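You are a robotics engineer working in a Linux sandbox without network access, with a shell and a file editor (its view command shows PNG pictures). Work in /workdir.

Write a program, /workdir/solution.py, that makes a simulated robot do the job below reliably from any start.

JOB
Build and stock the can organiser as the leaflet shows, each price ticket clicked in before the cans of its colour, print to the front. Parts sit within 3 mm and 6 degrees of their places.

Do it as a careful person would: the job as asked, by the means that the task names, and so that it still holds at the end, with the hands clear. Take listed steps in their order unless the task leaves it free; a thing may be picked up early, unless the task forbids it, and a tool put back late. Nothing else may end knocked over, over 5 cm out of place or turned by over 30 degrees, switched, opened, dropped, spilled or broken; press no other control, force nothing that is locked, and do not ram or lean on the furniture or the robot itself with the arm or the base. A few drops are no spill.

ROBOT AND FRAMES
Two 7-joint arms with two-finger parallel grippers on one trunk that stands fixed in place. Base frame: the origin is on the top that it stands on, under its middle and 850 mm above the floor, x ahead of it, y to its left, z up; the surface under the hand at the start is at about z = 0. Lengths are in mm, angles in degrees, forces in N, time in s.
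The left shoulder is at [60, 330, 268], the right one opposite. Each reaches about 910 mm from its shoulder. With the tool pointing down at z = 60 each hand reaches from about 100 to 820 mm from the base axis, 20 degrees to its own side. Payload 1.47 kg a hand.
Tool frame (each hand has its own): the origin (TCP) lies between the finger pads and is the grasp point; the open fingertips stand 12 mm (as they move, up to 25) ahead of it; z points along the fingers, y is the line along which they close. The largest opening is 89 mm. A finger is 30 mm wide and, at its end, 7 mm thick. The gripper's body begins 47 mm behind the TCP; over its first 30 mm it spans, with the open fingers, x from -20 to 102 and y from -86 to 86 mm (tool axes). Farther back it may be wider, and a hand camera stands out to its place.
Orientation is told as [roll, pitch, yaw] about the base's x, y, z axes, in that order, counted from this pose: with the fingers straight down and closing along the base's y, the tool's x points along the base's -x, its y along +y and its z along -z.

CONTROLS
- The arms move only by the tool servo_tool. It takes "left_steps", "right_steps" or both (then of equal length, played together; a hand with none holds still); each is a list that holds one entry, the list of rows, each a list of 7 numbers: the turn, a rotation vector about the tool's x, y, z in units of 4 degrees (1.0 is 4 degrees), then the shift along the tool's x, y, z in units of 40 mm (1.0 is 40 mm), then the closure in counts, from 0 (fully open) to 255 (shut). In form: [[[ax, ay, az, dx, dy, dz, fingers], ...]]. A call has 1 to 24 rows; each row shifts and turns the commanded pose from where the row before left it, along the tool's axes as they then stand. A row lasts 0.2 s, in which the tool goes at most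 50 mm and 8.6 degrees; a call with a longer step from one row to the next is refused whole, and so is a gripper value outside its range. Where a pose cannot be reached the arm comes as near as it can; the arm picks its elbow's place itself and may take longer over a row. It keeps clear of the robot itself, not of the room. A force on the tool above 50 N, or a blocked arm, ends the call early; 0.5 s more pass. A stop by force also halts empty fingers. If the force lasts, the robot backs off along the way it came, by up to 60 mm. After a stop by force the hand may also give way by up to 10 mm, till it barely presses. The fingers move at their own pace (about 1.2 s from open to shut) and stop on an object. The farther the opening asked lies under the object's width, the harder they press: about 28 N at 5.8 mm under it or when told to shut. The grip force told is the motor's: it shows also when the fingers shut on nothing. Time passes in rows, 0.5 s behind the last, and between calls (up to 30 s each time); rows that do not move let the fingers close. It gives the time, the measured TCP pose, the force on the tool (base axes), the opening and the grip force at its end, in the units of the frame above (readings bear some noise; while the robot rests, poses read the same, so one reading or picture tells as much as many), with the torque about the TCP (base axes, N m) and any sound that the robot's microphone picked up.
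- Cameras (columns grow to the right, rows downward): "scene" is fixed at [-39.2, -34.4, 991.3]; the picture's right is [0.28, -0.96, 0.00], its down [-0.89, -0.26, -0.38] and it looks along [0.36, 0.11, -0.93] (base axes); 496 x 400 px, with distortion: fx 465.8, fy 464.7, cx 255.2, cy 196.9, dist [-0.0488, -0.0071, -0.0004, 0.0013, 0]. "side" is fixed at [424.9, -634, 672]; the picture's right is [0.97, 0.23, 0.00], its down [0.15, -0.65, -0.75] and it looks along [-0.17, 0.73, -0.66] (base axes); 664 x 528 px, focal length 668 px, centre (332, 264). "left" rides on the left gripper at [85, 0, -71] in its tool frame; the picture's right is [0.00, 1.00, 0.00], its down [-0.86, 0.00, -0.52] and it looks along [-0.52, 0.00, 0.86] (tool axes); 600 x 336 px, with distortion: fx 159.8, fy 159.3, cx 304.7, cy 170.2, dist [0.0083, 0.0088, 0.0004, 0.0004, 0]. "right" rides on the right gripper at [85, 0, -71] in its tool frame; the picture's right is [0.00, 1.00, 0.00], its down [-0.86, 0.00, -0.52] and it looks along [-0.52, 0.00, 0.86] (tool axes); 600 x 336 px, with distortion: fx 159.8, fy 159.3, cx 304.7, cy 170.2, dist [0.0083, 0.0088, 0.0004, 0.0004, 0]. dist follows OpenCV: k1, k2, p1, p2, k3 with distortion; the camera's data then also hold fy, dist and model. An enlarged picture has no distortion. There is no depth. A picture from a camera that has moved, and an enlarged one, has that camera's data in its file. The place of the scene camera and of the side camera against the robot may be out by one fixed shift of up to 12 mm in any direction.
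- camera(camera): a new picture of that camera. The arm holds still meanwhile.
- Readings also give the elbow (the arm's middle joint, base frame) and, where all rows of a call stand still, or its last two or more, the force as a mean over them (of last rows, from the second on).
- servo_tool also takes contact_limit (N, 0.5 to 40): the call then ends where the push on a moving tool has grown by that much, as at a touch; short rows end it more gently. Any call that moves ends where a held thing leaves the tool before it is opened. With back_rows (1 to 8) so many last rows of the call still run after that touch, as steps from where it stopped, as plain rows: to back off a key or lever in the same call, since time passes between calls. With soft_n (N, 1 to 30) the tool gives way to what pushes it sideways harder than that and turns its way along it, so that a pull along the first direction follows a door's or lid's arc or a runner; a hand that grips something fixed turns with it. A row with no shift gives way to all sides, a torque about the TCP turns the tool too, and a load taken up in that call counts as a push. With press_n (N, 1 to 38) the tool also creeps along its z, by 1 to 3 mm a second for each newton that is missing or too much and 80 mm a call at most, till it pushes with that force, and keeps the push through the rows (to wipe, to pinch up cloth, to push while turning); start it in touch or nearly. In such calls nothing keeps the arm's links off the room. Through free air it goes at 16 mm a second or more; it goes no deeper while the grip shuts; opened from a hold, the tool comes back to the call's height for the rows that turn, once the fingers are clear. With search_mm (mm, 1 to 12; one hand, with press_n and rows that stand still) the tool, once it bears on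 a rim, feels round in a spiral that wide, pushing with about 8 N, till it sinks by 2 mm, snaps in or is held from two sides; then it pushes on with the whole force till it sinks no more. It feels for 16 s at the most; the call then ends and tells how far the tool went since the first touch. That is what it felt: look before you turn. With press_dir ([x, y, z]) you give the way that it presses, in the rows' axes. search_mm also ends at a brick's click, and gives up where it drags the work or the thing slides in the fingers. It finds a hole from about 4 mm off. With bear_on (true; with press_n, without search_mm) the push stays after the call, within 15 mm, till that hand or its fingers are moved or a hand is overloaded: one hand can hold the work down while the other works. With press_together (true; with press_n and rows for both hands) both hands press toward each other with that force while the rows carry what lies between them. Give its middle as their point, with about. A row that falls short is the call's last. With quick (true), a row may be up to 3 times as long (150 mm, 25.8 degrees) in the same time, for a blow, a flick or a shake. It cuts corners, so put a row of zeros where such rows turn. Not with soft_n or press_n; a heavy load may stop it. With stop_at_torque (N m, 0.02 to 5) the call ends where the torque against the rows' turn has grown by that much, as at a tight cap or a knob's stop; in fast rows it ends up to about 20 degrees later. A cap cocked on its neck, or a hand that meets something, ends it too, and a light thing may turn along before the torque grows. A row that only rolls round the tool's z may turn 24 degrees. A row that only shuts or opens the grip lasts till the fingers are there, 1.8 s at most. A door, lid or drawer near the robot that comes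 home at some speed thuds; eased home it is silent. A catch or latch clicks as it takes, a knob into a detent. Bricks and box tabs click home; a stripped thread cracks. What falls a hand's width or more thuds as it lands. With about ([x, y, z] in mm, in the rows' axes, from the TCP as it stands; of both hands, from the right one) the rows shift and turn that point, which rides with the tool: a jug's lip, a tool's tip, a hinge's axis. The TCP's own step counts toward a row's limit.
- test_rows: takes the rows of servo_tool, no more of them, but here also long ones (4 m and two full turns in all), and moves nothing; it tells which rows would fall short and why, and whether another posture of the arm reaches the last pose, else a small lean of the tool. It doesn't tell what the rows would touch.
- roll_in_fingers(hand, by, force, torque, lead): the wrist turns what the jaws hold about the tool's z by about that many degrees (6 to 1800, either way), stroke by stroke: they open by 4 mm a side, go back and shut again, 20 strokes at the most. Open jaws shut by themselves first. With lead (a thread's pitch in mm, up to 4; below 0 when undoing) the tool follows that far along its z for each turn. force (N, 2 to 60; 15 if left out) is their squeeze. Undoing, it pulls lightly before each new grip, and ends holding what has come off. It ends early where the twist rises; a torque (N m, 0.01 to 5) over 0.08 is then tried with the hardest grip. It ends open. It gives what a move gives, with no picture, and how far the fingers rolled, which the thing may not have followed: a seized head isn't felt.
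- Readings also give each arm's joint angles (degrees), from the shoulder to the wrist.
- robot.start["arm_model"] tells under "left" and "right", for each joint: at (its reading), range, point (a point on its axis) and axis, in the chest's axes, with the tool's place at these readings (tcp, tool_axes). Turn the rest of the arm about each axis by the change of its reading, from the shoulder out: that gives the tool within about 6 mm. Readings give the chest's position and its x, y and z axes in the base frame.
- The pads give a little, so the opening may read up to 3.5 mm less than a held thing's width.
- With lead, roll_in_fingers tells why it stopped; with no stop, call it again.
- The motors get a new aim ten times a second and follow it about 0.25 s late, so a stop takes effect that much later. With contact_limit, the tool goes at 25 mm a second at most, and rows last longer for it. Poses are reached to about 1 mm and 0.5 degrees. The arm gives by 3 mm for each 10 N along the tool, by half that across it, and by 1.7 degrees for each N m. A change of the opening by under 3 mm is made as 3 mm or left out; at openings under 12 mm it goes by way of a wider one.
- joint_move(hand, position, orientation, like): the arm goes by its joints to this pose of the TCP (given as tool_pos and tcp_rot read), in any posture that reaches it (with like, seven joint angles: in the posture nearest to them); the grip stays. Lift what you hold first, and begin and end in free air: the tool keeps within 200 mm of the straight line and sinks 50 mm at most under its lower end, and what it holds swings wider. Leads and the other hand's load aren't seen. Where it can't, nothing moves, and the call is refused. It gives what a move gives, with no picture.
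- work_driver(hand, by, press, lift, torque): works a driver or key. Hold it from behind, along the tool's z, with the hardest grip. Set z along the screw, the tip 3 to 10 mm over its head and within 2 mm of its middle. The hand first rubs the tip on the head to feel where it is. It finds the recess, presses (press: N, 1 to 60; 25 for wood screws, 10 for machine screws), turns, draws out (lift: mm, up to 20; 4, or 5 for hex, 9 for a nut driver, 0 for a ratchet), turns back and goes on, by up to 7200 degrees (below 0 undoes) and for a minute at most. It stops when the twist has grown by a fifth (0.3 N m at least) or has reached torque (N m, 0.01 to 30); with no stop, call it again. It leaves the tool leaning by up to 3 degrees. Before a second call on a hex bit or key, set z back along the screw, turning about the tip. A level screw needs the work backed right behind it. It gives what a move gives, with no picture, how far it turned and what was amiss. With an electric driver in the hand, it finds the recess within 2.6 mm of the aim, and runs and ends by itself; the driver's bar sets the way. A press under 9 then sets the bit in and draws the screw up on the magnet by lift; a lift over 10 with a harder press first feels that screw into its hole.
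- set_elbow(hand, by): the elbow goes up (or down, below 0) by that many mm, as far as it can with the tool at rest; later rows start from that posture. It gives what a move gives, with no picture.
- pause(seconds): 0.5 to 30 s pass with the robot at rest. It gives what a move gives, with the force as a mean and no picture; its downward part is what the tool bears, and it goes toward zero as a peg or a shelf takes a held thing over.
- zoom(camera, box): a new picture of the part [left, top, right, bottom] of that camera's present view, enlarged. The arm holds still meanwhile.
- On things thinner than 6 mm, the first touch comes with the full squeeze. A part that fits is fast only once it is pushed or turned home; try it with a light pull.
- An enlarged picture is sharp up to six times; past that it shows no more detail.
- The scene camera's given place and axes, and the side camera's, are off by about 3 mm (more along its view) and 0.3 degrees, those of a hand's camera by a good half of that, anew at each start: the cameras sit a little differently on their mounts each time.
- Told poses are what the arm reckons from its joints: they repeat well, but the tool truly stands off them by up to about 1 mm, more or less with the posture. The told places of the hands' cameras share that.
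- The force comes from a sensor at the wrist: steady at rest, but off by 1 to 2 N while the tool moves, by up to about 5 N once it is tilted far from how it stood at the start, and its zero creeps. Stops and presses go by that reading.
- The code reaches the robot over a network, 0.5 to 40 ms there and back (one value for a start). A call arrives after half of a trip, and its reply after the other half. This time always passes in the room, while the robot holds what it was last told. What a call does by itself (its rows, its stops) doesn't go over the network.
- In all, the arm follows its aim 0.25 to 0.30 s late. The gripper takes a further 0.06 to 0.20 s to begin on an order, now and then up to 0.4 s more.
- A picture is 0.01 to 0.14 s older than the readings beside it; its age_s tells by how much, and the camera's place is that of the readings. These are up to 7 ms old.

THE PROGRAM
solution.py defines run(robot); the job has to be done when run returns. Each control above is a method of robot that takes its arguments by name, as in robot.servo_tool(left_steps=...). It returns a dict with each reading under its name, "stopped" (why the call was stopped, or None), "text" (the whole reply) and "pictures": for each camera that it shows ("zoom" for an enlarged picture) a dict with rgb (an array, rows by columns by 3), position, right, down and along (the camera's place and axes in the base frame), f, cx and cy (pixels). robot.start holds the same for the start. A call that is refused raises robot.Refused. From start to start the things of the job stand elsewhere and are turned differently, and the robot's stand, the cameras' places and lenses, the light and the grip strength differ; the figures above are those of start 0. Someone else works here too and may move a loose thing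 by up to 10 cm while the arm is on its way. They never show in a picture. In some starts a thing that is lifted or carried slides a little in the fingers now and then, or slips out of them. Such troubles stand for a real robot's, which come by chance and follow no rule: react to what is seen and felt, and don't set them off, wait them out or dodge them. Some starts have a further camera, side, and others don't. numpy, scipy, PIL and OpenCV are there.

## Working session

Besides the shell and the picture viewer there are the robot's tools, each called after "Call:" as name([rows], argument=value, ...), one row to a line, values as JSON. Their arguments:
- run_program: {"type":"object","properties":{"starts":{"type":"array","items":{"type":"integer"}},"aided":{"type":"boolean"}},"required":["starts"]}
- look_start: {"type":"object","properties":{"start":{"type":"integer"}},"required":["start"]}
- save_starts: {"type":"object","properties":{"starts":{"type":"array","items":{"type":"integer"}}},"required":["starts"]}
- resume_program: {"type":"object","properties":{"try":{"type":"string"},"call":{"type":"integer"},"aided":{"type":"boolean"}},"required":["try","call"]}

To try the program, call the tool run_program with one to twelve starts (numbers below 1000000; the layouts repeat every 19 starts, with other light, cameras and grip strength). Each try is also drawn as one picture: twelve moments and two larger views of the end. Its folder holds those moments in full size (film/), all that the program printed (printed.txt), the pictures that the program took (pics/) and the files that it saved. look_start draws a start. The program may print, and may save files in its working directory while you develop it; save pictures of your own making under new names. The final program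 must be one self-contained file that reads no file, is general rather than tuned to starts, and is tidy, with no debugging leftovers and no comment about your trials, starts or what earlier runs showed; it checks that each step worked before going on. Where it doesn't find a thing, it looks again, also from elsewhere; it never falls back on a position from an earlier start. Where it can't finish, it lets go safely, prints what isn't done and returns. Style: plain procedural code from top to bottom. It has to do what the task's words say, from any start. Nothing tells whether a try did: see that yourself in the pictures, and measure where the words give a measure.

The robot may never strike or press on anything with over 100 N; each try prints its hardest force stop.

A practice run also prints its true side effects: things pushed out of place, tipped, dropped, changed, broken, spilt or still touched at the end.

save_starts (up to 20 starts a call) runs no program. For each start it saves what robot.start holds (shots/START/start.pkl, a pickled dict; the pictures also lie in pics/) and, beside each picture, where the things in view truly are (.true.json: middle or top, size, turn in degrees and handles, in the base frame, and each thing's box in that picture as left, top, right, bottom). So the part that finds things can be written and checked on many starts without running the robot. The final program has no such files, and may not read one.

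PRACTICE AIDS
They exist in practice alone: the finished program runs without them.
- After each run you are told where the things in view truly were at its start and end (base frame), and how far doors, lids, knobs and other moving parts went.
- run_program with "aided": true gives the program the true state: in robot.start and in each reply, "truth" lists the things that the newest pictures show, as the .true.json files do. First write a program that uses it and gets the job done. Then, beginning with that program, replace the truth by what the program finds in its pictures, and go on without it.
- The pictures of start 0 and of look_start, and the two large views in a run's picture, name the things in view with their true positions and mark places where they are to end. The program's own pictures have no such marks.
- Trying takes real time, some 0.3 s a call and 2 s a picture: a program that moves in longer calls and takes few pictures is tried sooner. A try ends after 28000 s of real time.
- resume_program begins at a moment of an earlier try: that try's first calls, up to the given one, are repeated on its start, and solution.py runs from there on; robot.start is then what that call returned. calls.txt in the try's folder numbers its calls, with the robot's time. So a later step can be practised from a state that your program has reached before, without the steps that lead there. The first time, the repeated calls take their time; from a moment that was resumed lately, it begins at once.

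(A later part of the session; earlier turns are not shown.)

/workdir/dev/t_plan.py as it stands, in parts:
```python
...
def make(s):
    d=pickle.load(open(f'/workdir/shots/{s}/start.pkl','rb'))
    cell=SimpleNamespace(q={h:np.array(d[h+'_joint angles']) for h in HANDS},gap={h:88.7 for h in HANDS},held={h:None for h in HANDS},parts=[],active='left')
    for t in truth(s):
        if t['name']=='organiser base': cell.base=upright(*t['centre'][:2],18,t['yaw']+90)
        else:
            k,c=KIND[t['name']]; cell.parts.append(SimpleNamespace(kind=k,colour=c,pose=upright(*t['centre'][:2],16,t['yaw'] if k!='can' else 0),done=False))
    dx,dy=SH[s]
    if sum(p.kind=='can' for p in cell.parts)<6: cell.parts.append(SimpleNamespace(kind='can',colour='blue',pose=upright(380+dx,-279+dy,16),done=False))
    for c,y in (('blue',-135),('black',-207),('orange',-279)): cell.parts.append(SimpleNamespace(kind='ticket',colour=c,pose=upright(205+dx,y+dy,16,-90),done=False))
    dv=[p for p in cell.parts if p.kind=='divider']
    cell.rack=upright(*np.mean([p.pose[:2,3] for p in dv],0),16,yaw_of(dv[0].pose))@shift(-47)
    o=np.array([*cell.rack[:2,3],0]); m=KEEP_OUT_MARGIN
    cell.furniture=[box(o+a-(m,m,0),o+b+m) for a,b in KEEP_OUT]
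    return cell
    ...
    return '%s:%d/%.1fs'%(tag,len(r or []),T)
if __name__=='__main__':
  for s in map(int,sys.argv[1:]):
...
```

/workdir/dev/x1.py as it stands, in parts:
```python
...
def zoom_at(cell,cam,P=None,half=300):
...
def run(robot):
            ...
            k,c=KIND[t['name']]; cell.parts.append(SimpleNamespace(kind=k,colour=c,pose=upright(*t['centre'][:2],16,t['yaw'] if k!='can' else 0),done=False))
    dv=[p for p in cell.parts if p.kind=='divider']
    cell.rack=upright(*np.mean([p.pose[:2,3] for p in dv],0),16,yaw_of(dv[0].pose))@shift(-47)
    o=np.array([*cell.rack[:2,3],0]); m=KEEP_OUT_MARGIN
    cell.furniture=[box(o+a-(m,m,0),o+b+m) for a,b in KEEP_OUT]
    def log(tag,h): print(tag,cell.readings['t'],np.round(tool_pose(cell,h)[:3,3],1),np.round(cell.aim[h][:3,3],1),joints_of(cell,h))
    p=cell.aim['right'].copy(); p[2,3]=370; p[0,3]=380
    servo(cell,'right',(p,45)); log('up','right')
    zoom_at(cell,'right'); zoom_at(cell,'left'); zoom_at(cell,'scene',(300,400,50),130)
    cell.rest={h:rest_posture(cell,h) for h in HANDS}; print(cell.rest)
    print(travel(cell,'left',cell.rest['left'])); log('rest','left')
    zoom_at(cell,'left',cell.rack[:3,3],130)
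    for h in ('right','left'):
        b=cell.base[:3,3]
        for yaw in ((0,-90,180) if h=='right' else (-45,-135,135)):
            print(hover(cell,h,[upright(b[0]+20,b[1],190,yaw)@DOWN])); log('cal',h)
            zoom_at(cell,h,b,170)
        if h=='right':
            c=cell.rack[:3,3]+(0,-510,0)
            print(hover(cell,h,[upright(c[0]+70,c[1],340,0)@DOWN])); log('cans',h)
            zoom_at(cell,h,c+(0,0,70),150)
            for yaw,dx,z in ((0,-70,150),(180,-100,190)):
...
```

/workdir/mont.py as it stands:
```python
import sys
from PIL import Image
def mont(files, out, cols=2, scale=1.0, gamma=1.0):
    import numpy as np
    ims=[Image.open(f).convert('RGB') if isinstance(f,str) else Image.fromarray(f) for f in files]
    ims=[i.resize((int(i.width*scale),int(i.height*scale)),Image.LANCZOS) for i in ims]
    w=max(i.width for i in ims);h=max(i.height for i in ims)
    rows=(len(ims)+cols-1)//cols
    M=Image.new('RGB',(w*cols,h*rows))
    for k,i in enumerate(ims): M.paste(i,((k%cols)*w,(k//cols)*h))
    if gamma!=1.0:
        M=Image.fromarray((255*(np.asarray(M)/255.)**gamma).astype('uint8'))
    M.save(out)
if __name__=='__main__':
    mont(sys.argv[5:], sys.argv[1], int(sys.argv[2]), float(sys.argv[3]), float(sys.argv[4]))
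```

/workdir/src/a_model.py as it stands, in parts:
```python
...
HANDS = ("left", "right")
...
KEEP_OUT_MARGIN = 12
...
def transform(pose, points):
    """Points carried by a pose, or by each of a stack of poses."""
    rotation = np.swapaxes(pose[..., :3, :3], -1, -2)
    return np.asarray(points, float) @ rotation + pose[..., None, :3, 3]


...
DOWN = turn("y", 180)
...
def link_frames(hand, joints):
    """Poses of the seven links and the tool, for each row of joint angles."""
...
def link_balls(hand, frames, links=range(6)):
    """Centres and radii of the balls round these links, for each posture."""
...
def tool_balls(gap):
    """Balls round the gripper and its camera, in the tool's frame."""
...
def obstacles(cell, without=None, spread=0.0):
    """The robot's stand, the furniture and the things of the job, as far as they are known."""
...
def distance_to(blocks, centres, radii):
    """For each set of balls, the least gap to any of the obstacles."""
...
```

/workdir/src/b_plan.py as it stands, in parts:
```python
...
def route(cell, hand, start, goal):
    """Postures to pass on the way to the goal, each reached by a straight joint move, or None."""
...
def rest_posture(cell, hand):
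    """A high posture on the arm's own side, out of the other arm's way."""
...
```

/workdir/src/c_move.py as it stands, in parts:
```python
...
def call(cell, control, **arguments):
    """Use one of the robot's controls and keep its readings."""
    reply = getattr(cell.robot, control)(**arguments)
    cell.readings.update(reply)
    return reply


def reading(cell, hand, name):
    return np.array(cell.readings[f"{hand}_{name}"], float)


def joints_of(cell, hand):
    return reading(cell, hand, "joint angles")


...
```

Call:
run_program(starts=[0,4,12,18], aided=true)

```text
start 0: the program ran to its end; ended at 35 s after 27 calls; force stops 0; side effects: none; picture: runs/009_start0/film.png
truly, at the start (base frame, mm): organiser base middle [287.0, 57.0, 9.0], turned -89.0 degrees; lane divider middle [355.0, 391.0, 39.0], turned 0.0 degrees; lane divider middle [355.0, 335.0, 39.0], turned 0.0 degrees; lane divider middle [355.0, 279.0, 39.0], turned 0.0 degrees; lane divider middle [355.0, 223.0, 39.0], turned 0.0 degrees; low stop middle [205.0, 379.0, 31.0], turned -90.0 degrees; low stop middle [205.0, 307.0, 31.0], turned -90.0 degrees; low stop middle [205.0, 235.0, 31.0], turned -90.0 degrees; tall stop middle [250.0, 379.0, 49.0], turned -90.0 degrees; tall stop middle [250.0, 307.0, 49.0], turned -90.0 degrees; tall stop middle [250.0, 235.0, 49.0], turned -90.0 degrees; stout can middle [285.0, -274.0, 72.0], turned 4.0 degrees; stout can middle [375.0, -124.0, 72.0], turned -21.0 degrees; pale ale can middle [276.0, -130.0, 72.0], turned 29.0 degrees; pale ale can middle [380.0, -196.0, 72.0], turned 4.0 degrees; pilsner can middle [280.0, -202.0, 72.0], turned 54.0 degrees
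truly, at the end (base frame, mm): organiser base middle [287.0, 57.0, 9.0], turned -89.0 degrees; lane divider middle [355.0, 391.0, 39.0], turned 0.0 degrees; lane divider middle [355.0, 335.0, 39.0], turned 0.0 degrees; lane divider middle [355.0, 279.0, 39.0], turned 0.0 degrees; lane divider middle [355.0, 223.0, 39.0], turned 0.0 degrees; low stop middle [205.0, 379.0, 31.0], turned -90.0 degrees; low stop middle [205.0, 307.0, 31.0], turned -90.0 degrees; low stop middle [205.0, 235.0, 31.0], turned -90.0 degrees; tall stop middle [250.0, 379.0, 49.0], turned -90.0 degrees; tall stop middle [250.0, 307.0, 49.0], turned -90.0 degrees; tall stop middle [250.0, 235.0, 49.0], turned -90.0 degrees; stout can middle [285.0, -274.0, 72.0], turned 4.0 degrees; stout can middle [375.0, -124.0, 72.0], turned -21.0 degrees; pale ale can middle [276.0, -130.0, 72.0], turned 29.0 degrees; pale ale can middle [380.0, -196.0, 72.0], turned 4.0 degrees; pilsner can middle [280.0, -202.0, 72.0], turned 54.0 degrees
up 1.2 [379.5 -95.1 369.7] [380.  -95.8 370. ] [  27.1  -15.7    7.8  109.7    2.    85.6 -145.6]
{'left': array([ -4.86129463, -23.71082007,   2.63767581, 108.25845884,
         1.06512856,  95.42907519, 133.83424142]), 'right': array([  1.3543967 , -23.48151501,   2.65085488, 108.07666554,
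         1.06059993,  95.38152225, 133.84303707])}
None
rest 7.8 [400.3 337.3 419.5] [400. 337. 420.] [ -7.8 -23.7   4.7 108.3   1.9  95.4 133. ]
True
cal 9.2 [307.   57.3 189.5] [307.  57. 190.] [  48.2    0.6    9.3  122.8   -0.2   56.8 -122.3]
True
cal 11.8 [306.9  57.3 190.2] [307.  57. 190.] [ 47.2   0.4  10.3 122.9   0.   56.7 -32.6]
True
cal 14.4 [306.9  57.6 189.7] [307.  57. 190.] [ 46.2   0.5  11.3 123.    0.   56.5  57.5]
True
cans 19.4 [ 377.7 -203.1  340.1] [ 378. -203.  340.] [  28.1  -26.7   -4.9  123.9   -2.2   82.6 -155.9]
True
tickets 21.1 [ 238.2 -203.   179.6] [ 238. -203.  180.] [  33.1  -53.3    2.3  165.7    2.    67.6 -146.5]
True
tickets 25.5 [ 208.1 -202.8  219.7] [ 208. -203.  220.] [ 38.  -61.6   2.1 162.2   1.8  79.2  38.5]
True
cal 29.9 [306.9  57.1 190.3] [307.  57. 190.] [ -7.4 -27.7  51.  139.9  24.5  60.7 162.4]
True
cal 32.2 [307.  57. 190.] [307.  57. 190.] [ 42.8 -17.1   4.8 141.    1.8  56.   91.4]
True
cal 34.8 [306.8  56.8 189.9] [307.  57. 190.] [ 45.7 -16.9   2.1 140.8   0.8  56.2   2.2]

start 4: the program ran to its end; ended at 42 s after 29 calls; force stops 1, the hardest at 66 N; side effects: none; picture: runs/009_start4/film.png
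truly, at the start (base frame, mm): organiser base middle [259.0, 265.0, 9.0], turned -88.0 degrees; lane divider middle [355.0, 591.0, 39.0], turned 0.0 degrees; lane divider middle [355.0, 535.0, 39.0], turned 0.0 degrees; lane divider middle [355.0, 479.0, 39.0], turned 0.0 degrees; lane divider middle [355.0, 423.0, 39.0], turned 0.0 degrees; low stop middle [205.0, 579.0, 31.0], turned -90.0 degrees; low stop middle [205.0, 507.0, 31.0], turned -90.0 degrees; low stop middle [205.0, 435.0, 31.0], turned -90.0 degrees; tall stop middle [250.0, 579.0, 49.0], turned -90.0 degrees; tall stop middle [250.0, 507.0, 49.0], turned -90.0 degrees; tall stop middle [250.0, 435.0, 49.0], turned -90.0 degrees; stout can middle [280.0, -79.0, 72.0], turned 0.0 degrees; stout can middle [364.0, 76.0, 72.0], turned -8.0 degrees; pale ale can middle [280.0, 65.0, 72.0], turned 25.0 degrees; pale ale can middle [380.0, -7.0, 72.0], turned 0.0 degrees; pilsner can middle [280.0, -7.0, 72.0], turned 50.0 degrees
truly, at the end (base frame, mm): organiser base middle [259.0, 265.0, 9.0], turned -88.0 degrees; lane divider middle [355.0, 591.0, 39.0], turned 0.0 degrees; lane divider middle [355.0, 535.0, 39.0], turned 0.0 degrees; lane divider middle [355.0, 479.0, 39.0], turned 0.0 degrees; lane divider middle [355.0, 423.0, 39.0], turned 0.0 degrees; low stop middle [205.0, 579.0, 31.0], turned -90.0 degrees; low stop middle [205.0, 507.0, 31.0], turned -90.0 degrees; low stop middle [205.0, 435.0, 31.0], turned -90.0 degrees; tall stop middle [250.0, 579.0, 49.0], turned -90.0 degrees; tall stop middle [250.0, 507.0, 49.0], turned -90.0 degrees; tall stop middle [250.0, 435.0, 49.0], turned -90.0 degrees; stout can middle [280.0, -79.0, 72.0], turned 0.0 degrees; stout can middle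 [364.0, 76.0, 72.0], turned -8.0 degrees; pale ale can middle [280.0, 65.0, 72.0], turned 25.0 degrees; pale ale can middle [380.0, -7.0, 72.0], turned 0.0 degrees; pilsner can middle [280.0, -7.0, 72.0], turned 50.0 degrees
up 1.4 [379.7   7.1 369.8] [380.    7.1 370. ] [  30.9   -2.3   15.2   96.2    0.6   86.  -133.9]
{'left': array([-35.29593858, -12.89738273,   3.2976425 ,  98.80879886,
         0.73752404,  94.06760472, 134.30504236]), 'right': array([  1.3543967 , -23.48151501,   2.65085488, 108.07666554,
         1.06059993,  95.38152225, 133.84303707])}
stopped (left hand): the force on the tool passed its limit at 66 N (the readings are from after the stop); the commanded pose is now the measured one
rest 5.8 [137.4 632.4 246.6] [137.4 632.4 246.6] [-95.6  -4.7   4.9 120.8  18.6  97.7 102.6]
False
cal 15.4 [380.1   6.9 370.2] [380.    7.1 370. ] [  30.9   -2.2   15.2   96.     0.6   86.1 -134. ]
True
cal 18.5 [279.2 265.3 189.8] [279. 265. 190.] [ 70.4  35.   -0.9  74.5   0.6  70.8 -20.4]
True
cal 21.1 [279.  264.9 190.1] [279. 265. 190.] [73.8 34.7 -5.9 75.1  3.6 70.4 67.7]
True
cans 25.9 [377.8  -3.1 340.1] [378.  -3. 340.] [  45.4   -4.6    0.3  103.7    0.2   80.8 -134.4]
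True
tickets 27.7 [237.9  -3.5 179.8] [238.  -3. 180.] [  57.7  -15.4    3.4  141.3    1.4   54.1 -119.8]
True
tickets 32.2 [208.4  -3.3 220.3] [208.  -3. 220.] [ 60.9 -21.1   4.3 139.2   1.7  61.7  64. ]
True
cal 36.5 [277.4 265.5 189.5] [279. 265. 190.] [ 12.  -51.3   4.  163.1   3.4  68.3 148.3]
True
cal 39.9 [278.9 265.1 190.3] [279. 265. 190.] [ 14.8 -51.1   1.7 163.    1.2  67.9  60.4]
True
cal 42.4 [279.2 265.2 190. ] [279. 265. 190.] [ 19.9 -51.1  -3.2 163.   -2.6  67.9 -26.2]

start 12: the program crashed; ended at 9 s after 7 calls; force stops 0; side effects: none; picture: runs/009_start12/film.png
truly, at the start (base frame, mm): organiser base middle [322.0, 221.0, 9.0], turned 3.0 degrees; lane divider middle [349.0, 548.0, 39.0], turned 0.0 degrees; lane divider middle [349.0, 492.0, 39.0], turned 0.0 degrees; lane divider middle [349.0, 436.0, 39.0], turned 0.0 degrees; lane divider middle [349.0, 380.0, 39.0], turned 0.0 degrees; low stop middle [199.0, 536.0, 31.0], turned -90.0 degrees; low stop middle [199.0, 464.0, 31.0], turned -90.0 degrees; low stop middle [199.0, 392.0, 31.0], turned -90.0 degrees; tall stop middle [244.0, 536.0, 49.0], turned -90.0 degrees; tall stop middle [244.0, 464.0, 49.0], turned -90.0 degrees; tall stop middle [244.0, 392.0, 49.0], turned -90.0 degrees; stout can middle [280.0, -129.0, 72.0], turned 0.0 degrees; stout can middle [373.0, 30.0, 72.0], turned -72.0 degrees; pale ale can middle [280.0, 15.0, 72.0], turned 25.0 degrees; pale ale can middle [380.0, -57.0, 72.0], turned 0.0 degrees; pilsner can middle [280.0, -57.0, 72.0], turned 50.0 degrees
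truly, at the end (base frame, mm): organiser base middle [322.0, 221.0, 9.0], turned 3.0 degrees; lane divider middle [349.0, 548.0, 39.0], turned 0.0 degrees; lane divider middle [349.0, 492.0, 39.0], turned 0.0 degrees; lane divider middle [349.0, 436.0, 39.0], turned 0.0 degrees; lane divider middle [349.0, 380.0, 39.0], turned 0.0 degrees; low stop middle [199.0, 536.0, 31.0], turned -90.0 degrees; low stop middle [199.0, 464.0, 31.0], turned -90.0 degrees; low stop middle [199.0, 392.0, 31.0], turned -90.0 degrees; tall stop middle [244.0, 536.0, 49.0], turned -90.0 degrees; tall stop middle [244.0, 464.0, 49.0], turned -90.0 degrees; tall stop middle [244.0, 392.0, 49.0], turned -90.0 degrees; stout can middle [280.0, -129.0, 72.0], turned 0.0 degrees; stout can middle [373.0, 30.0, 72.0], turned -72.0 degrees; pale ale can middle [280.0, 15.0, 72.0], turned 25.0 degrees; pale ale can middle [380.0, -57.0, 72.0], turned 0.0 degrees; pilsner can middle [280.0, -57.0, 72.0], turned 50.0 degrees
up 1.2 [379.2  22.2 369.8] [380.  22. 370.] [ 3.600e+01  0.000e+00  1.190e+01  9.360e+01 -1.000e-01  8.640e+01
 -1.322e+02]
{'left': array([-29.61521556, -16.77858811,   3.05060596, 102.40665098,
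         0.88279134,  94.3489798 , 134.12317068]), 'right': array([  1.3543967 , -23.48151501,   2.65085488, 108.07666554,
         1.06059993,  95.38152225, 133.84303707])}
it found no way there; nothing moved
rest 1.2 [ 66.2 623.9 257.2] [ 66.3 624.  257.2] [-83.7 -36.6  -4.1 144.2  -2.6  72.3  93.8]
Traceback (most recent call last):
  File "solution.py", line 615, in run
    print(hover(cell,h,[upright(b[0]+20,b[1],190,yaw)@DOWN])); log('cal',h)
          ~~~~~^^^^^^^^^^^^^^^^^^^^^^^^^^^^^^^^^^^^^^^^^^^^^
  File "solution.py", line 569, in hover
    take_turn(cell, hand)
    ~~~~~~~~~^^^^^^^^^^^^
  File "solution.py", line 563, in take_turn
    raise RuntimeError(f"the {other(hand)} arm cannot get out of the way: {stopped}")
RuntimeError: the left arm cannot get out of the way: stopped (left hand): the arm was blocked; the commanded pose is now the measured one

start 18: the program ran to its end; ended at 35 s after 27 calls; force stops 0; side effects: none; picture: runs/009_start18/film.png
truly, at the start (base frame, mm): organiser base middle [233.0, 45.0, 9.0], turned 167.0 degrees; lane divider middle [363.0, 394.0, 39.0], turned -5.0 degrees; lane divider middle [358.0, 339.0, 39.0], turned -5.0 degrees; lane divider middle [353.0, 283.0, 39.0], turned -5.0 degrees; lane divider middle [348.0, 227.0, 39.0], turned -5.0 degrees; low stop middle [213.0, 396.0, 31.0], turned -95.0 degrees; low stop middle [206.0, 324.0, 31.0], turned -95.0 degrees; low stop middle [200.0, 252.0, 31.0], turned -95.0 degrees; tall stop middle [258.0, 392.0, 49.0], turned -95.0 degrees; tall stop middle [251.0, 320.0, 49.0], turned -95.0 degrees; tall stop middle [245.0, 248.0, 49.0], turned -95.0 degrees; stout can middle [278.0, -274.0, 72.0], turned -2.0 degrees; stout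 can middle [383.0, -134.0, 72.0], turned -27.0 degrees; pale ale can middle [283.0, -130.0, 72.0], turned 23.0 degrees; pale ale can middle [381.0, -205.0, 72.0], turned -2.0 degrees; pilsner can middle [281.0, -202.0, 72.0], turned 48.0 degrees
truly, at the end (base frame, mm): organiser base middle [233.0, 45.0, 9.0], turned 167.0 degrees; lane divider middle [363.0, 394.0, 39.0], turned -5.0 degrees; lane divider middle [358.0, 339.0, 39.0], turned -5.0 degrees; lane divider middle [353.0, 283.0, 39.0], turned -5.0 degrees; lane divider middle [348.0, 227.0, 39.0], turned -5.0 degrees; low stop middle [213.0, 396.0, 31.0], turned -95.0 degrees; low stop middle [206.0, 324.0, 31.0], turned -95.0 degrees; low stop middle [200.0, 252.0, 31.0], turned -95.0 degrees; tall stop middle [258.0, 392.0, 49.0], turned -95.0 degrees; tall stop middle [251.0, 320.0, 49.0], turned -95.0 degrees; tall stop middle [245.0, 248.0, 49.0], turned -95.0 degrees; stout can middle [278.0, -274.0, 72.0], turned -2.0 degrees; stout can middle [383.0, -134.0, 72.0], turned -27.0 degrees; pale ale can middle [283.0, -130.0, 72.0], turned 23.0 degrees; pale ale can middle [381.0, -205.0, 72.0], turned -2.0 degrees; pilsner can middle [281.0, -202.0, 72.0], turned 48.0 degrees
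up 1.2 [ 380.2 -140.   370.4] [ 380.  -139.6  370. ] [  80.3  -27.   -37.2  113.1  -16.    88.9 -133.5]
{'left': array([ -6.18336452, -23.66457463,   2.64033111, 108.22186023,
         1.06422314,  95.4194198 , 133.83601116]), 'right': array([  1.3543967 , -23.48151501,   2.65085488, 108.07666554,
         1.06059993,  95.38152225, 133.84303707])}
None
rest 7.9 [400.1 344.8 420.4] [400.  344.8 420. ] [ -8.6 -23.9   4.4 108.4   1.7  95.2 133.1]
True
cal 9.4 [252.1  44.8 189. ] [253.  45. 190.] [  66.8   -6.5   -3.6  130.7   -0.9   55.9 -116.4]
True
cal 12.0 [253.3  44.7 189.6] [253.  45. 190.] [ 59.9  -6.4   2.8 130.6   0.3  55.9 -27.5]
True
cal 14.7 [253.1  45.5 190. ] [253.  45. 190.] [ 53.2  -6.6   9.2 130.6   1.5  55.9  61.5]
True
cans 19.8 [ 378.4 -195.1  339.9] [ 378.7 -195.2  340. ] [  28.2  -25.8   -4.2  123.3   -1.7   82.4 -155.3]
True
tickets 21.5 [ 238.6 -195.2  179.8] [ 238.7 -195.2  180. ] [ 3.710e+01 -5.170e+01  2.000e-01  1.650e+02 -1.000e-01  6.680e+01
 -1.427e+02]
True
tickets 26.0 [ 208.9 -195.1  220.2] [ 208.7 -195.2  220. ] [ 38.9 -59.6   2.7 161.4   2.1  78.2  39.8]
True
cal 30.4 [252.5  44.9 189.7] [253.  45. 190.] [ -4.1 -38.6  53.9 143.2  33.3  66.  162.9]
True
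cal 32.6 [252.5  44.9 190.1] [253.  45. 190.] [ 50.5 -22.1   5.2 145.1   2.2  57.   99.2]
True
cal 35.2 [252.8  45.3 189.4] [253.  45. 190.] [ 52.4 -21.8   3.3 145.    1.5  57.    9.6]
```

```bash
cd /workdir; ls runs/009_start4 runs/009_start4/film; cut -c1-330 runs/009_start4/calls.txt | head -12;  cut -c1-330 runs/009_start12/calls.txt | head -12; python3 mont.py v/a.png 4 0.5 0.8 $(ls runs/009_start4/film/*.png | head -4) $(ls runs/009_start12/film/*.png | sed -n '2p;5p;8p;11p')
```

```text
runs/009_start4:
calls.txt
film
film.png
pics
printed.txt
solution.py

runs/009_start4/film:
00_0s.png
01_6s.png
02_6s.png
03_12s.png
04_18s.png
05_18s.png
06_26s.png
07_26s.png
08_32s.png
09_40s.png
10_40s.png
11_42s.png
1 1.4 s servo_tool
2 1.4 s zoom
3 1.5 s zoom
4 1.5 s zoom
5 5.8 s joint_move
6 5.8 s zoom
7 11.9 s joint_move
8 14.0 s joint_move
9 15.4 s joint_move
10 15.5 s zoom
11 18.5 s joint_move
12 18.5 s zoom
1 1.2 s servo_tool
2 1.2 s zoom
3 1.2 s zoom
4 1.2 s zoom
5 4.7 s zoom
6 9.2 s joint_move
```

View /workdir/v/a.png

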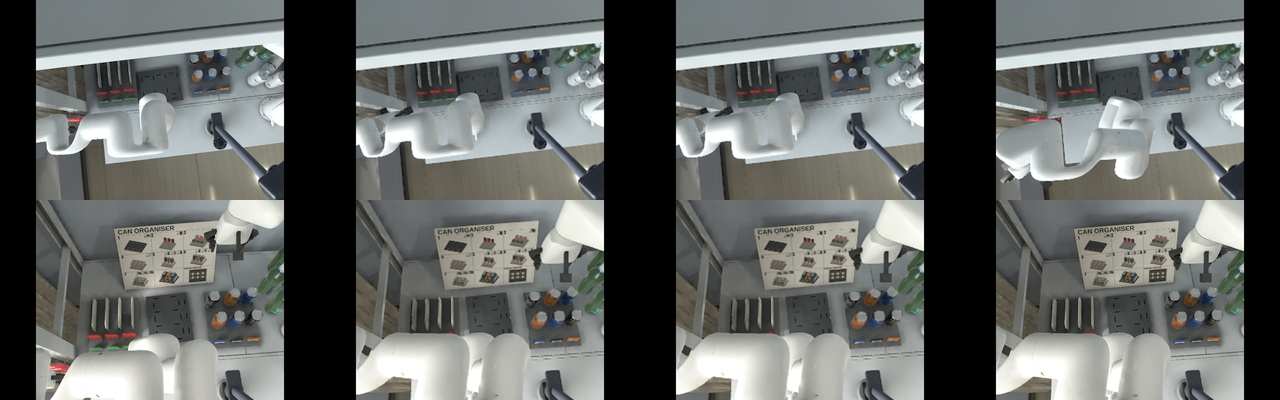

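```bash
cd /workdir; cat > dev/x2.py <<'EOF'

import time
np.set_printoptions(suppress=True,precision=1,linewidth=200)
def jm(cell,hand,joints):
    pose = link_frames(hand, joints)[0, 7]
    angles = Rotation.from_matrix((pose @ DOWN)[:3, :3]).as_euler("xyz", degrees=True)
    t0=cell.readings['t']; q0=joints_of(cell,hand); t=time.time()
    try:
        r = call(cell, "joint_move", hand=hand, position=pose[:3, 3].tolist(), orientation=angles.tolist(), like=joints.tolist())
        print('want',joints,'got',joints_of(cell,hand),reading(cell,hand,'tool_pos'),'elbow',r[hand+'_elbow'],'dt %.1f maxdq %.0f real %.1f'%(r['t']-t0,np.abs(q0-joints_of(cell,hand)).max(),time.time()-t),r['stopped'],{k:v for k,v in r.items() if not k.startswith(('left_','right_','chest')) and k not in ('t','text','stopped','pictures','truth') and 'allow' not in k})
    except cell.robot.Refused as e: print('want',joints,'REFUSED',e)
def run(robot):
    cell=SimpleNamespace(robot=robot,readings=dict(robot.start))
    a=joints_of(cell,'left')
    b=np.array([-73.,-55.3,2.7,90.3,-1.7,106.6,102.8]) if a[1]>-20 else np.array([-68.5,-68.7,1.3,100.9,-2.9,109.4,103.9])
    for q in np.linspace(a,b,7)[1:]: jm(cell,'left',q)
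    call(cell,'camera',camera='scene'); call(cell,'camera',camera='side')
    c=np.array([-29.6,-16.8,3.1,102.4,0.9,94.3,134.1])
    jm(cell,'left',c)
EOF
cat src/a_model.py src/b_plan.py src/c_move.py dev/x2.py > solution.py
```

```text
(no output)
```

Call:
run_program(starts=[4,12], aided=true)

```text
start 4: the program ran to its end; ended at 9 s after 9 calls; force stops 0; side effects: none; picture: runs/010_start4/film.png
truly, at the start (base frame, mm): organiser base middle [259.0, 265.0, 9.0], turned -88.0 degrees; lane divider middle [355.0, 591.0, 39.0], turned 0.0 degrees; lane divider middle [355.0, 535.0, 39.0], turned 0.0 degrees; lane divider middle [355.0, 479.0, 39.0], turned 0.0 degrees; lane divider middle [355.0, 423.0, 39.0], turned 0.0 degrees; low stop middle [205.0, 579.0, 31.0], turned -90.0 degrees; low stop middle [205.0, 507.0, 31.0], turned -90.0 degrees; low stop middle [205.0, 435.0, 31.0], turned -90.0 degrees; tall stop middle [250.0, 579.0, 49.0], turned -90.0 degrees; tall stop middle [250.0, 507.0, 49.0], turned -90.0 degrees; tall stop middle [250.0, 435.0, 49.0], turned -90.0 degrees; stout can middle [280.0, -79.0, 72.0], turned 0.0 degrees; stout can middle [364.0, 76.0, 72.0], turned -8.0 degrees; pale ale can middle [280.0, 65.0, 72.0], turned 25.0 degrees; pale ale can middle [380.0, -7.0, 72.0], turned 0.0 degrees; pilsner can middle [280.0, -7.0, 72.0], turned 50.0 degrees
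truly, at the end (base frame, mm): organiser base middle [259.0, 265.0, 9.0], turned -88.0 degrees; lane divider middle [355.0, 591.0, 39.0], turned 0.0 degrees; lane divider middle [355.0, 535.0, 39.0], turned 0.0 degrees; lane divider middle [355.0, 479.0, 39.0], turned 0.0 degrees; lane divider middle [355.0, 423.0, 39.0], turned 0.0 degrees; low stop middle [205.0, 579.0, 31.0], turned -90.0 degrees; low stop middle [205.0, 507.0, 31.0], turned -90.0 degrees; low stop middle [205.0, 435.0, 31.0], turned -90.0 degrees; tall stop middle [250.0, 579.0, 49.0], turned -90.0 degrees; tall stop middle [250.0, 507.0, 49.0], turned -90.0 degrees; tall stop middle [250.0, 435.0, 49.0], turned -90.0 degrees; stout can middle [280.0, -79.0, 72.0], turned 0.0 degrees; stout can middle [364.0, 76.0, 72.0], turned -8.0 degrees; pale ale can middle [280.0, 65.0, 72.0], turned 25.0 degrees; pale ale can middle [380.0, -7.0, 72.0], turned 0.0 degrees; pilsner can middle [280.0, -7.0, 72.0], turned 50.0 degrees
want [-84.8 -21.1  -0.9 120.9  -0.5  73.7  93.3] got [-85.1 -21.2  -0.5 121.   -0.3  73.4  93.3] [ 89.3 727.3 342.6] elbow [55.1, 272.9, 559.9] dt 1.1 maxdq 7 real 1.3 None {}
want [-82.4 -28.   -0.2 114.8  -0.7  80.3  95.2] got [-83.4 -27.9   0.7 114.7  -0.4  80.3  94.9] [106.3 703.2 424.6] elbow [49.9, 240.0, 552.0] dt 0.9 maxdq 7 real 0.9 None {}
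want [-80.  -34.8   0.6 108.7  -0.9  86.8  97.1] got [-80.4 -34.7   0.7 108.7  -0.7  86.8  97.1] [118.2 661.6 500.1] elbow [40.0, 208.1, 539.1] dt 1.7 maxdq 7 real 1.9 None {}
want [-77.7 -41.6   1.3 102.5  -1.2  93.4  99. ] got [-77.  -41.7   0.9 102.6  -1.6  93.3  99.4] [122.8 604.6 566.9] elbow [26.0, 178.1, 521.9] dt 0.9 maxdq 7 real 1.1 None {}
want [-75.3 -48.5   2.   96.4  -1.4 100.  100.9] got [-76.4 -48.9   2.2  96.9  -1.1  99.6 100.2] [120.5 534.2 619.1] elbow [18.1, 148.1, 500.0] dt 0.9 maxdq 7 real 1.1 None {}
want [-73.  -55.3   2.7  90.3  -1.7 106.6 102.8] got [-72.8 -55.7   2.8  90.7  -1.9 106.3 103.1] [109.9 455.  656.4] elbow [-0.0, 126.2, 477.0] dt 1.0 maxdq 7 real 1.1 None {}
want [-29.6 -16.8   3.1 102.4   0.9  94.3 134.1] got [-29.7 -16.8   2.9 102.4   0.9  94.4 134.1] [399.2 494.6 420.6] elbow [31.0, 309.9, 564.1] dt 2.5 maxdq 43 real 3.4 None {}

start 12: the program ran to its end; ended at 8 s after 9 calls; force stops 0; side effects: none; picture: runs/010_start12/film.png
truly, at the start (base frame, mm): organiser base middle [322.0, 221.0, 9.0], turned 3.0 degrees; lane divider middle [349.0, 548.0, 39.0], turned 0.0 degrees; lane divider middle [349.0, 492.0, 39.0], turned 0.0 degrees; lane divider middle [349.0, 436.0, 39.0], turned 0.0 degrees; lane divider middle [349.0, 380.0, 39.0], turned 0.0 degrees; low stop middle [199.0, 536.0, 31.0], turned -90.0 degrees; low stop middle [199.0, 464.0, 31.0], turned -90.0 degrees; low stop middle [199.0, 392.0, 31.0], turned -90.0 degrees; tall stop middle [244.0, 536.0, 49.0], turned -90.0 degrees; tall stop middle [244.0, 464.0, 49.0], turned -90.0 degrees; tall stop middle [244.0, 392.0, 49.0], turned -90.0 degrees; stout can middle [280.0, -129.0, 72.0], turned 0.0 degrees; stout can middle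 [373.0, 30.0, 72.0], turned -72.0 degrees; pale ale can middle [280.0, 15.0, 72.0], turned 25.0 degrees; pale ale can middle [380.0, -57.0, 72.0], turned 0.0 degrees; pilsner can middle [280.0, -57.0, 72.0], turned 50.0 degrees
truly, at the end (base frame, mm): organiser base middle [322.0, 221.0, 9.0], turned 3.0 degrees; lane divider middle [349.0, 548.0, 39.0], turned 0.0 degrees; lane divider middle [349.0, 492.0, 39.0], turned 0.0 degrees; lane divider middle [349.0, 436.0, 39.0], turned 0.0 degrees; lane divider middle [349.0, 380.0, 39.0], turned 0.0 degrees; low stop middle [199.0, 536.0, 31.0], turned -90.0 degrees; low stop middle [199.0, 464.0, 31.0], turned -90.0 degrees; low stop middle [199.0, 392.0, 31.0], turned -90.0 degrees; tall stop middle [244.0, 536.0, 49.0], turned -90.0 degrees; tall stop middle [244.0, 464.0, 49.0], turned -90.0 degrees; tall stop middle [244.0, 392.0, 49.0], turned -90.0 degrees; stout can middle [280.0, -129.0, 72.0], turned 0.0 degrees; stout can middle [373.0, 30.0, 72.0], turned -72.0 degrees; pale ale can middle [280.0, 15.0, 72.0], turned 25.0 degrees; pale ale can middle [380.0, -57.0, 72.0], turned 0.0 degrees; pilsner can middle [280.0, -57.0, 72.0], turned 50.0 degrees
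want [-81.2 -42.   -3.2 137.   -2.6  78.5  95.5] got [-80.7 -41.9  -3.7 136.9  -2.8  78.5  95.7] [ 80.1 624.7 331.3] elbow [31.0, 175.9, 521.0] dt 0.9 maxdq 7 real 1.2 None {}
want [-78.6 -47.3  -2.3 129.8  -2.7  84.7  97.2] got [-79.6 -47.5  -1.7 129.9  -2.3  84.5  96.4] [ 92.6 607.2 403.6] elbow [26.0, 153.1, 505.0] dt 1.0 maxdq 7 real 1.0 None {}
want [-76.1 -52.7  -1.4 122.5  -2.8  90.8  98.8] got [-75.6 -52.7  -1.6 122.5  -2.9  90.8  99.3] [100.8 574.2 470.2] elbow [8.9, 135.0, 487.2] dt 0.9 maxdq 7 real 1.2 None {}
want [-73.6 -58.   -0.5 115.3  -2.8  97.  100.5] got [-73.5 -58.   -0.5 115.3  -2.8  97.1 100.7] [102.4 526.2 528.5] elbow [-3.0, 119.2, 468.1] dt 1.1 maxdq 7 real 1.2 None {}
want [-71.  -63.4   0.4 108.1  -2.9 103.2 102.2] got [-71.4 -63.4   0.5 108.1  -2.6 103.2 102.1] [ 96.8 468.3 575.7] elbow [-15.9, 104.0, 445.9] dt 0.9 maxdq 7 real 1.4 None {}
want [-68.5 -68.7   1.3 100.9  -2.9 109.4 103.9] got [-69.  -68.7   1.2 100.8  -2.6 109.4 103.4] [ 83.  401.7 609.1] elbow [-29.9, 93.1, 422.8] dt 1.0 maxdq 7 real 1.6 None {}
want [-29.6 -16.8   3.1 102.4   0.9  94.3 134.1] got [-30.1 -16.8   3.4 102.3   0.9  94.4 133.8] [399.8 494.5 420.9] elbow [32.1, 309.9, 564.1] dt 2.7 maxdq 52 real 2.6 None {}
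```

```bash
cd /workdir; python3 - <<'EOF'
s=open('dev/x1.py').read()
s=s[:s.index("    zoom_at(cell,'right'); zoom_at")]
x2=open('dev/x2.py').read(); x2=x2[:x2.index('def run')]
s=x2+s+'''
    cell.rest={h:rest_posture(cell,h) for h in HANDS}
    t=time.time(); r=route(cell,'left',joints_of(cell,'left'),cell.rest['left']); print(r,time.time()-t)
    for q in r: jm(cell,'left',q)
'''
open('dev/x3.py','w').write(s)
EOF
cat src/a_model.py src/b_plan.py src/c_move.py dev/x3.py > solution.py
```

```text
(no output)
```

Call:
run_program(starts=[4,12], aided=true)

```text
start 4: the program ran to its end; ended at 6 s after 3 calls; force stops 2, the hardest at 84 N; side effects: none; picture: runs/011_start4/film.png
truly, at the start (base frame, mm): organiser base middle [259.0, 265.0, 9.0], turned -88.0 degrees; lane divider middle [355.0, 591.0, 39.0], turned 0.0 degrees; lane divider middle [355.0, 535.0, 39.0], turned 0.0 degrees; lane divider middle [355.0, 479.0, 39.0], turned 0.0 degrees; lane divider middle [355.0, 423.0, 39.0], turned 0.0 degrees; low stop middle [205.0, 579.0, 31.0], turned -90.0 degrees; low stop middle [205.0, 507.0, 31.0], turned -90.0 degrees; low stop middle [205.0, 435.0, 31.0], turned -90.0 degrees; tall stop middle [250.0, 579.0, 49.0], turned -90.0 degrees; tall stop middle [250.0, 507.0, 49.0], turned -90.0 degrees; tall stop middle [250.0, 435.0, 49.0], turned -90.0 degrees; stout can middle [280.0, -79.0, 72.0], turned 0.0 degrees; stout can middle [364.0, 76.0, 72.0], turned -8.0 degrees; pale ale can middle [280.0, 65.0, 72.0], turned 25.0 degrees; pale ale can middle [380.0, -7.0, 72.0], turned 0.0 degrees; pilsner can middle [280.0, -7.0, 72.0], turned 50.0 degrees
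truly, at the end (base frame, mm): organiser base middle [259.0, 265.0, 9.0], turned -88.0 degrees; lane divider middle [355.0, 591.0, 39.0], turned 0.0 degrees; lane divider middle [355.0, 535.0, 39.0], turned 0.0 degrees; lane divider middle [355.0, 479.0, 39.0], turned 0.0 degrees; lane divider middle [355.0, 423.0, 39.0], turned 0.0 degrees; low stop middle [205.0, 579.0, 31.0], turned -90.0 degrees; low stop middle [205.0, 507.0, 31.0], turned -90.0 degrees; low stop middle [205.0, 435.0, 31.0], turned -90.0 degrees; tall stop middle [250.0, 579.0, 49.0], turned -90.0 degrees; tall stop middle [250.0, 507.0, 49.0], turned -90.0 degrees; tall stop middle [250.0, 435.0, 49.0], turned -90.0 degrees; stout can middle [280.0, -79.0, 72.0], turned 0.0 degrees; stout can middle [364.0, 76.0, 72.0], turned -8.0 degrees; pale ale can middle [280.0, 65.0, 72.0], turned 25.0 degrees; pale ale can middle [380.0, -7.0, 72.0], turned 0.0 degrees; pilsner can middle [280.0, -7.0, 72.0], turned 50.0 degrees
up 1.4 [379.6   6.9 370.2] [380.    7.1 370. ] [  30.9   -2.3   15.2   96.2    0.6   86.  -134. ]
[array([-73. , -55.3,   2.7,  90.4,  -1.7, 106.6, 102.8]), array([-35.3, -12.9,   3.3,  98.8,   0.7,  94.1, 134.3])] 2.458603620529175
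want [-73.  -55.3   2.7  90.4  -1.7 106.6 102.8] got [-83.4 -16.7   0.8 124.7   0.6  86.   94.1] [105.2 656.7 273.5] elbow [57.0, 296.0, 563.9] dt 4.0 maxdq 19 real 6.3 stopped (left hand): the force on the tool passed its limit at 58 N (the readings are from after the stop); the commanded pose is now the measured one {'stops so far': '1, the hardest at 58 N', 'stopped (left hand)': 'the force on the tool passed its limit at 58 N (the readings are from after the stop); the commanded pose is now the measured one'}
want [-35.3 -12.9   3.3  98.8   0.7  94.1 134.3] got [-80.  -17.9  -2.8 126.1   2.4  85.   96.4] [112.1 653.6 272.4] elbow [51.0, 290.8, 563.1] dt 1.0 maxdq 4 real 1.9 stopped (left hand): the force on the tool passed its limit at 84 N (the readings are from after the stop); the commanded pose is now the measured one {'stops so far': '2, the hardest at 84 N', 'stopped (left hand)': 'the force on the tool passed its limit at 84 N (the readings are from after the stop); the commanded pose is now the measured one'}

start 12: the program ran to its end; ended at 7 s after 3 calls; force stops 0; side effects: none; picture: runs/011_start12/film.png
truly, at the start (base frame, mm): organiser base middle [322.0, 221.0, 9.0], turned 3.0 degrees; lane divider middle [349.0, 548.0, 39.0], turned 0.0 degrees; lane divider middle [349.0, 492.0, 39.0], turned 0.0 degrees; lane divider middle [349.0, 436.0, 39.0], turned 0.0 degrees; lane divider middle [349.0, 380.0, 39.0], turned 0.0 degrees; low stop middle [199.0, 536.0, 31.0], turned -90.0 degrees; low stop middle [199.0, 464.0, 31.0], turned -90.0 degrees; low stop middle [199.0, 392.0, 31.0], turned -90.0 degrees; tall stop middle [244.0, 536.0, 49.0], turned -90.0 degrees; tall stop middle [244.0, 464.0, 49.0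], turned -90.0 degrees; tall stop middle [244.0, 392.0, 49.0], turned -90.0 degrees; stout can middle [280.0, -129.0, 72.0], turned 0.0 degrees; stout can middle [373.0, 30.0, 72.0], turned -72.0 degrees; pale ale can middle [280.0, 15.0, 72.0], turned 25.0 degrees; pale ale can middle [380.0, -57.0, 72.0], turned 0.0 degrees; pilsner can middle [280.0, -57.0, 72.0], turned 50.0 degrees
truly, at the end (base frame, mm): organiser base middle [322.0, 221.0, 9.0], turned 3.0 degrees; lane divider middle [349.0, 548.0, 39.0], turned 0.0 degrees; lane divider middle [349.0, 492.0, 39.0], turned 0.0 degrees; lane divider middle [349.0, 436.0, 39.0], turned 0.0 degrees; lane divider middle [349.0, 380.0, 39.0], turned 0.0 degrees; low stop middle [199.0, 536.0, 31.0], turned -90.0 degrees; low stop middle [199.0, 464.0, 31.0], turned -90.0 degrees; low stop middle [199.0, 392.0, 31.0], turned -90.0 degrees; tall stop middle [244.0, 536.0, 49.0], turned -90.0 degrees; tall stop middle [244.0, 464.0, 49.0], turned -90.0 degrees; tall stop middle [244.0, 392.0, 49.0], turned -90.0 degrees; stout can middle [280.0, -129.0, 72.0], turned 0.0 degrees; stout can middle [373.0, 30.0, 72.0], turned -72.0 degrees; pale ale can middle [280.0, 15.0, 72.0], turned 25.0 degrees; pale ale can middle [380.0, -57.0, 72.0], turned 0.0 degrees; pilsner can middle [280.0, -57.0, 72.0], turned 50.0 degrees
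up 1.2 [379.6  22.  369.7] [380.  22. 370.] [  36.     0.1   11.8   93.6   -0.1   86.4 -132.3]
[array([-68.5, -68.6,   1.3, 100.9,  -2.9, 109.4, 103.9]), array([-29.6, -16.8,   3.1, 102.4,   0.9,  94.3, 134.1])] 3.506493330001831
want [-68.5 -68.6   1.3 100.9  -2.9 109.4 103.9] got [-85.  -31.9   5.5 137.8  -5.   81.1  87.6] [ 88.8 615.4 272.4] elbow [55.0, 219.1, 544.0] dt 4.8 maxdq 10 real 5.3 stopped (left hand): the arm was blocked; the commanded pose is now the measured one {'the left wrist leant on something, up to 64 N': '', 'stops so far': 1, 'stopped (left hand)': 'the arm was blocked; the commanded pose is now the measured one'}
want [-29.6 -16.8   3.1 102.4   0.9  94.3 134.1] got [-85.  -31.7   5.5 137.3  -4.6  81.6  88.2] [ 90.  615.1 273.7] elbow [54.9, 221.0, 544.9] dt 0.9 maxdq 1 real 1.5 stopped (left hand): the arm was blocked; the commanded pose is now the measured one {'the left wrist leant on something, up to 27 N': '', 'stops so far': 2, 'stopped (left hand)': 'the arm was blocked; the commanded pose is now the measured one'}
```

```bash
cd /workdir; cat > /tmp/t1.py <<'EOF'
import sys
sys.argv=['x']
exec(open('/workdir/dev/t_plan.py').read().split("if __name__")[0].replace("m=KEEP_OUT_MARGIN","m=0"))
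np.set_printoptions(suppress=True,precision=1,linewidth=200)
def rep(cell,q):
    F=link_frames('left',q); out=[]
    for l in range(1,7):
        if l<6: c,r=link_balls('left',F,[l])
        else: b=tool_balls(88); c,r=transform(F[:,7],b[:,:3]),b[:,3]
        d=[distance_to([b],c,r)[0] for b in cell.furniture[:3]+obstacles(cell)[3:4]]
        out.append('L%d:%s'%(l,np.round(d).astype(int)))
    print(np.round(q),*out)
for s,qs,via in ((4,[[-95.6,-4.7,4.9,120.8,18.6,97.7,102.6],[-83.4,-16.7,0.8,124.7,0.6,86.,94.1],[-80.,-17.9,-2.8,126.1,2.4,85.,96.4]],[-73.,-55.3,2.7,90.4,-1.7,106.6,102.8]),(12,[[-85.,-31.9,5.5,137.8,-5.,81.1,87.6]],[-68.5,-68.6,1.3,100.9,-2.9,109.4,103.9])):
    cell=make(s); print(s,cell.rack[:2,3])
    for q in qs: rep(cell,np.array(q))
    print(' line')
    for q in np.linspace(cell.q['left'],via,7): rep(cell,q)
EOF
python3 /tmp/t1.py; python3 mont.py v/a.png 2 0.9 0.8 runs/010_start12/pics/*side.png shots/4/pics/000_left.png shots/12/pics/000_left.png
```

```text
4 [308. 507.]
[-96.  -5.   5. 121.  19.  98. 103.] L1:[200 200 200 200] L2:[200 200 200 200] L3:[134 200 200 200] L4:[129 200  89 200] L5:[ 29 146   4 200] L6:[ -2  31  31 200]
[-83. -17.   1. 125.   1.  86.  94.] L1:[200 200 200 200] L2:[200 200 200 200] L3:[181 200 200 200] L4:[103 200 126 200] L5:[  7 199  53 200] L6:[  7  70  60 200]
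[-80. -18.  -3. 126.   2.  85.  96.] L1:[200 200 200 200] L2:[200 200 200 200] L3:[188 200 200 200] L4:[110 200 132 200] L5:[ 11 198  58 200] L6:[  8  69  63 200]
 line
[-87. -14.  -2. 127.  -0.  67.  91.] L1:[200 200 200 200] L2:[200 200 200 200] L3:[175 200 200 200] L4:[136 200 122 200] L5:[ 50 191  39 200] L6:[ 34  71  -6 200]
[-85. -21.  -1. 121.  -0.  74.  93.] L1:[200 200 200 200] L2:[200 200 200 200] L3:[200 200 200 200] L4:[131 200 149 200] L5:[ 30 200  61 200] L6:[ 14 145   4 200]
[-82. -28.  -0. 115.  -1.  80.  95.] L1:[200 200 200 200] L2:[200 200 200 200] L3:[200 200 200 196] L4:[146 200 194 200] L5:[ 23 200 101 200] L6:[  8 200  34 200]
[-80. -35.   1. 109.  -1.  87.  97.] L1:[200 200 200 180] L2:[200 200 200 174] L3:[200 200 200 166] L4:[188 200 200 200] L5:[ 58 200 158 200] L6:[ 23 200  82 200]
[-78. -42.   1. 103.  -1.  93.  99.] L1:[200 200 200 159] L2:[200 200 200 143] L3:[200 200 200 137] L4:[200 200 200 200] L5:[125 200 200 200] L6:[ 46 200 147 200]
[-75. -48.   2.  96.  -1. 100. 101.] L1:[200 200 200 139] L2:[200 200 200 112] L3:[200 200 200 110] L4:[200 200 200 200] L5:[200 200 200 200] L6:[119 200 200 200]
[-73. -55.   3.  90.  -2. 107. 103.] L1:[200 200 200 122] L2:[200 200 200  84] L3:[200 200 200  69] L4:[200 200 200 167] L5:[200 200 200 200] L6:[200 200 200 200]
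12 [302. 464.]
[-85. -32.   6. 138.  -5.  81.  88.] L1:[200 200 200 191] L2:[200 200 200 191] L3:[200 200 200 182] L4:[100 200 156 200] L5:[-10 200  87 200] L6:[ -1  72  65 200]
 line
[-84. -37.  -4. 144.  -3.  72.  94.] L1:[200 200 200 177] L2:[200 200 200 163] L3:[200 200 200 148] L4:[159 200 182 200] L5:[ 52 191 103 200] L6:[ 40  70  58 200]
[-81. -42.  -3. 137.  -3.  78.  95.] L1:[200 200 200 160] L2:[200 200 200 139] L3:[200 200 200 127] L4:[165 200 200 200] L5:[ 47 200 120 200] L6:[ 39 144  63 200]
[-79. -47.  -2. 130.  -3.  85.  97.] L1:[200 200 200 144] L2:[200 200 200 115] L3:[200 200 200 107] L4:[188 200 200 200] L5:[ 63 200 153 200] L6:[ 44 200  87 200]
[-76. -53.  -1. 123.  -3.  91.  99.] L1:[200 200 200 129] L2:[200 200 200  93] L3:[200 200 200  89] L4:[200 200 200 200] L5:[103 200 200 200] L6:[ 45 200 127 200]
[-74. -58.  -0. 115.  -3.  97. 101.] L1:[200 200 200 116] L2:[200 200 200  72] L3:[200 200 200  74] L4:[200 200 200 200] L5:[163 200 200 200] L6:[ 83 200 181 200]
[-71. -63.   0. 108.  -3. 103. 102.] L1:[200 200 200 105] L2:[200 200 200  54] L3:[200 200 200  56] L4:[200 200 200 158] L5:[200 200 200 200] L6:[146 200 200 200]
[-68. -69.   1. 101.  -3. 109. 104.] L1:[200 200 200  97] L2:[200 200 200  36] L3:[200 200 200  23] L4:[200 200 200 102] L5:[200 200 200 198] L6:[200 200 200 200]
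```

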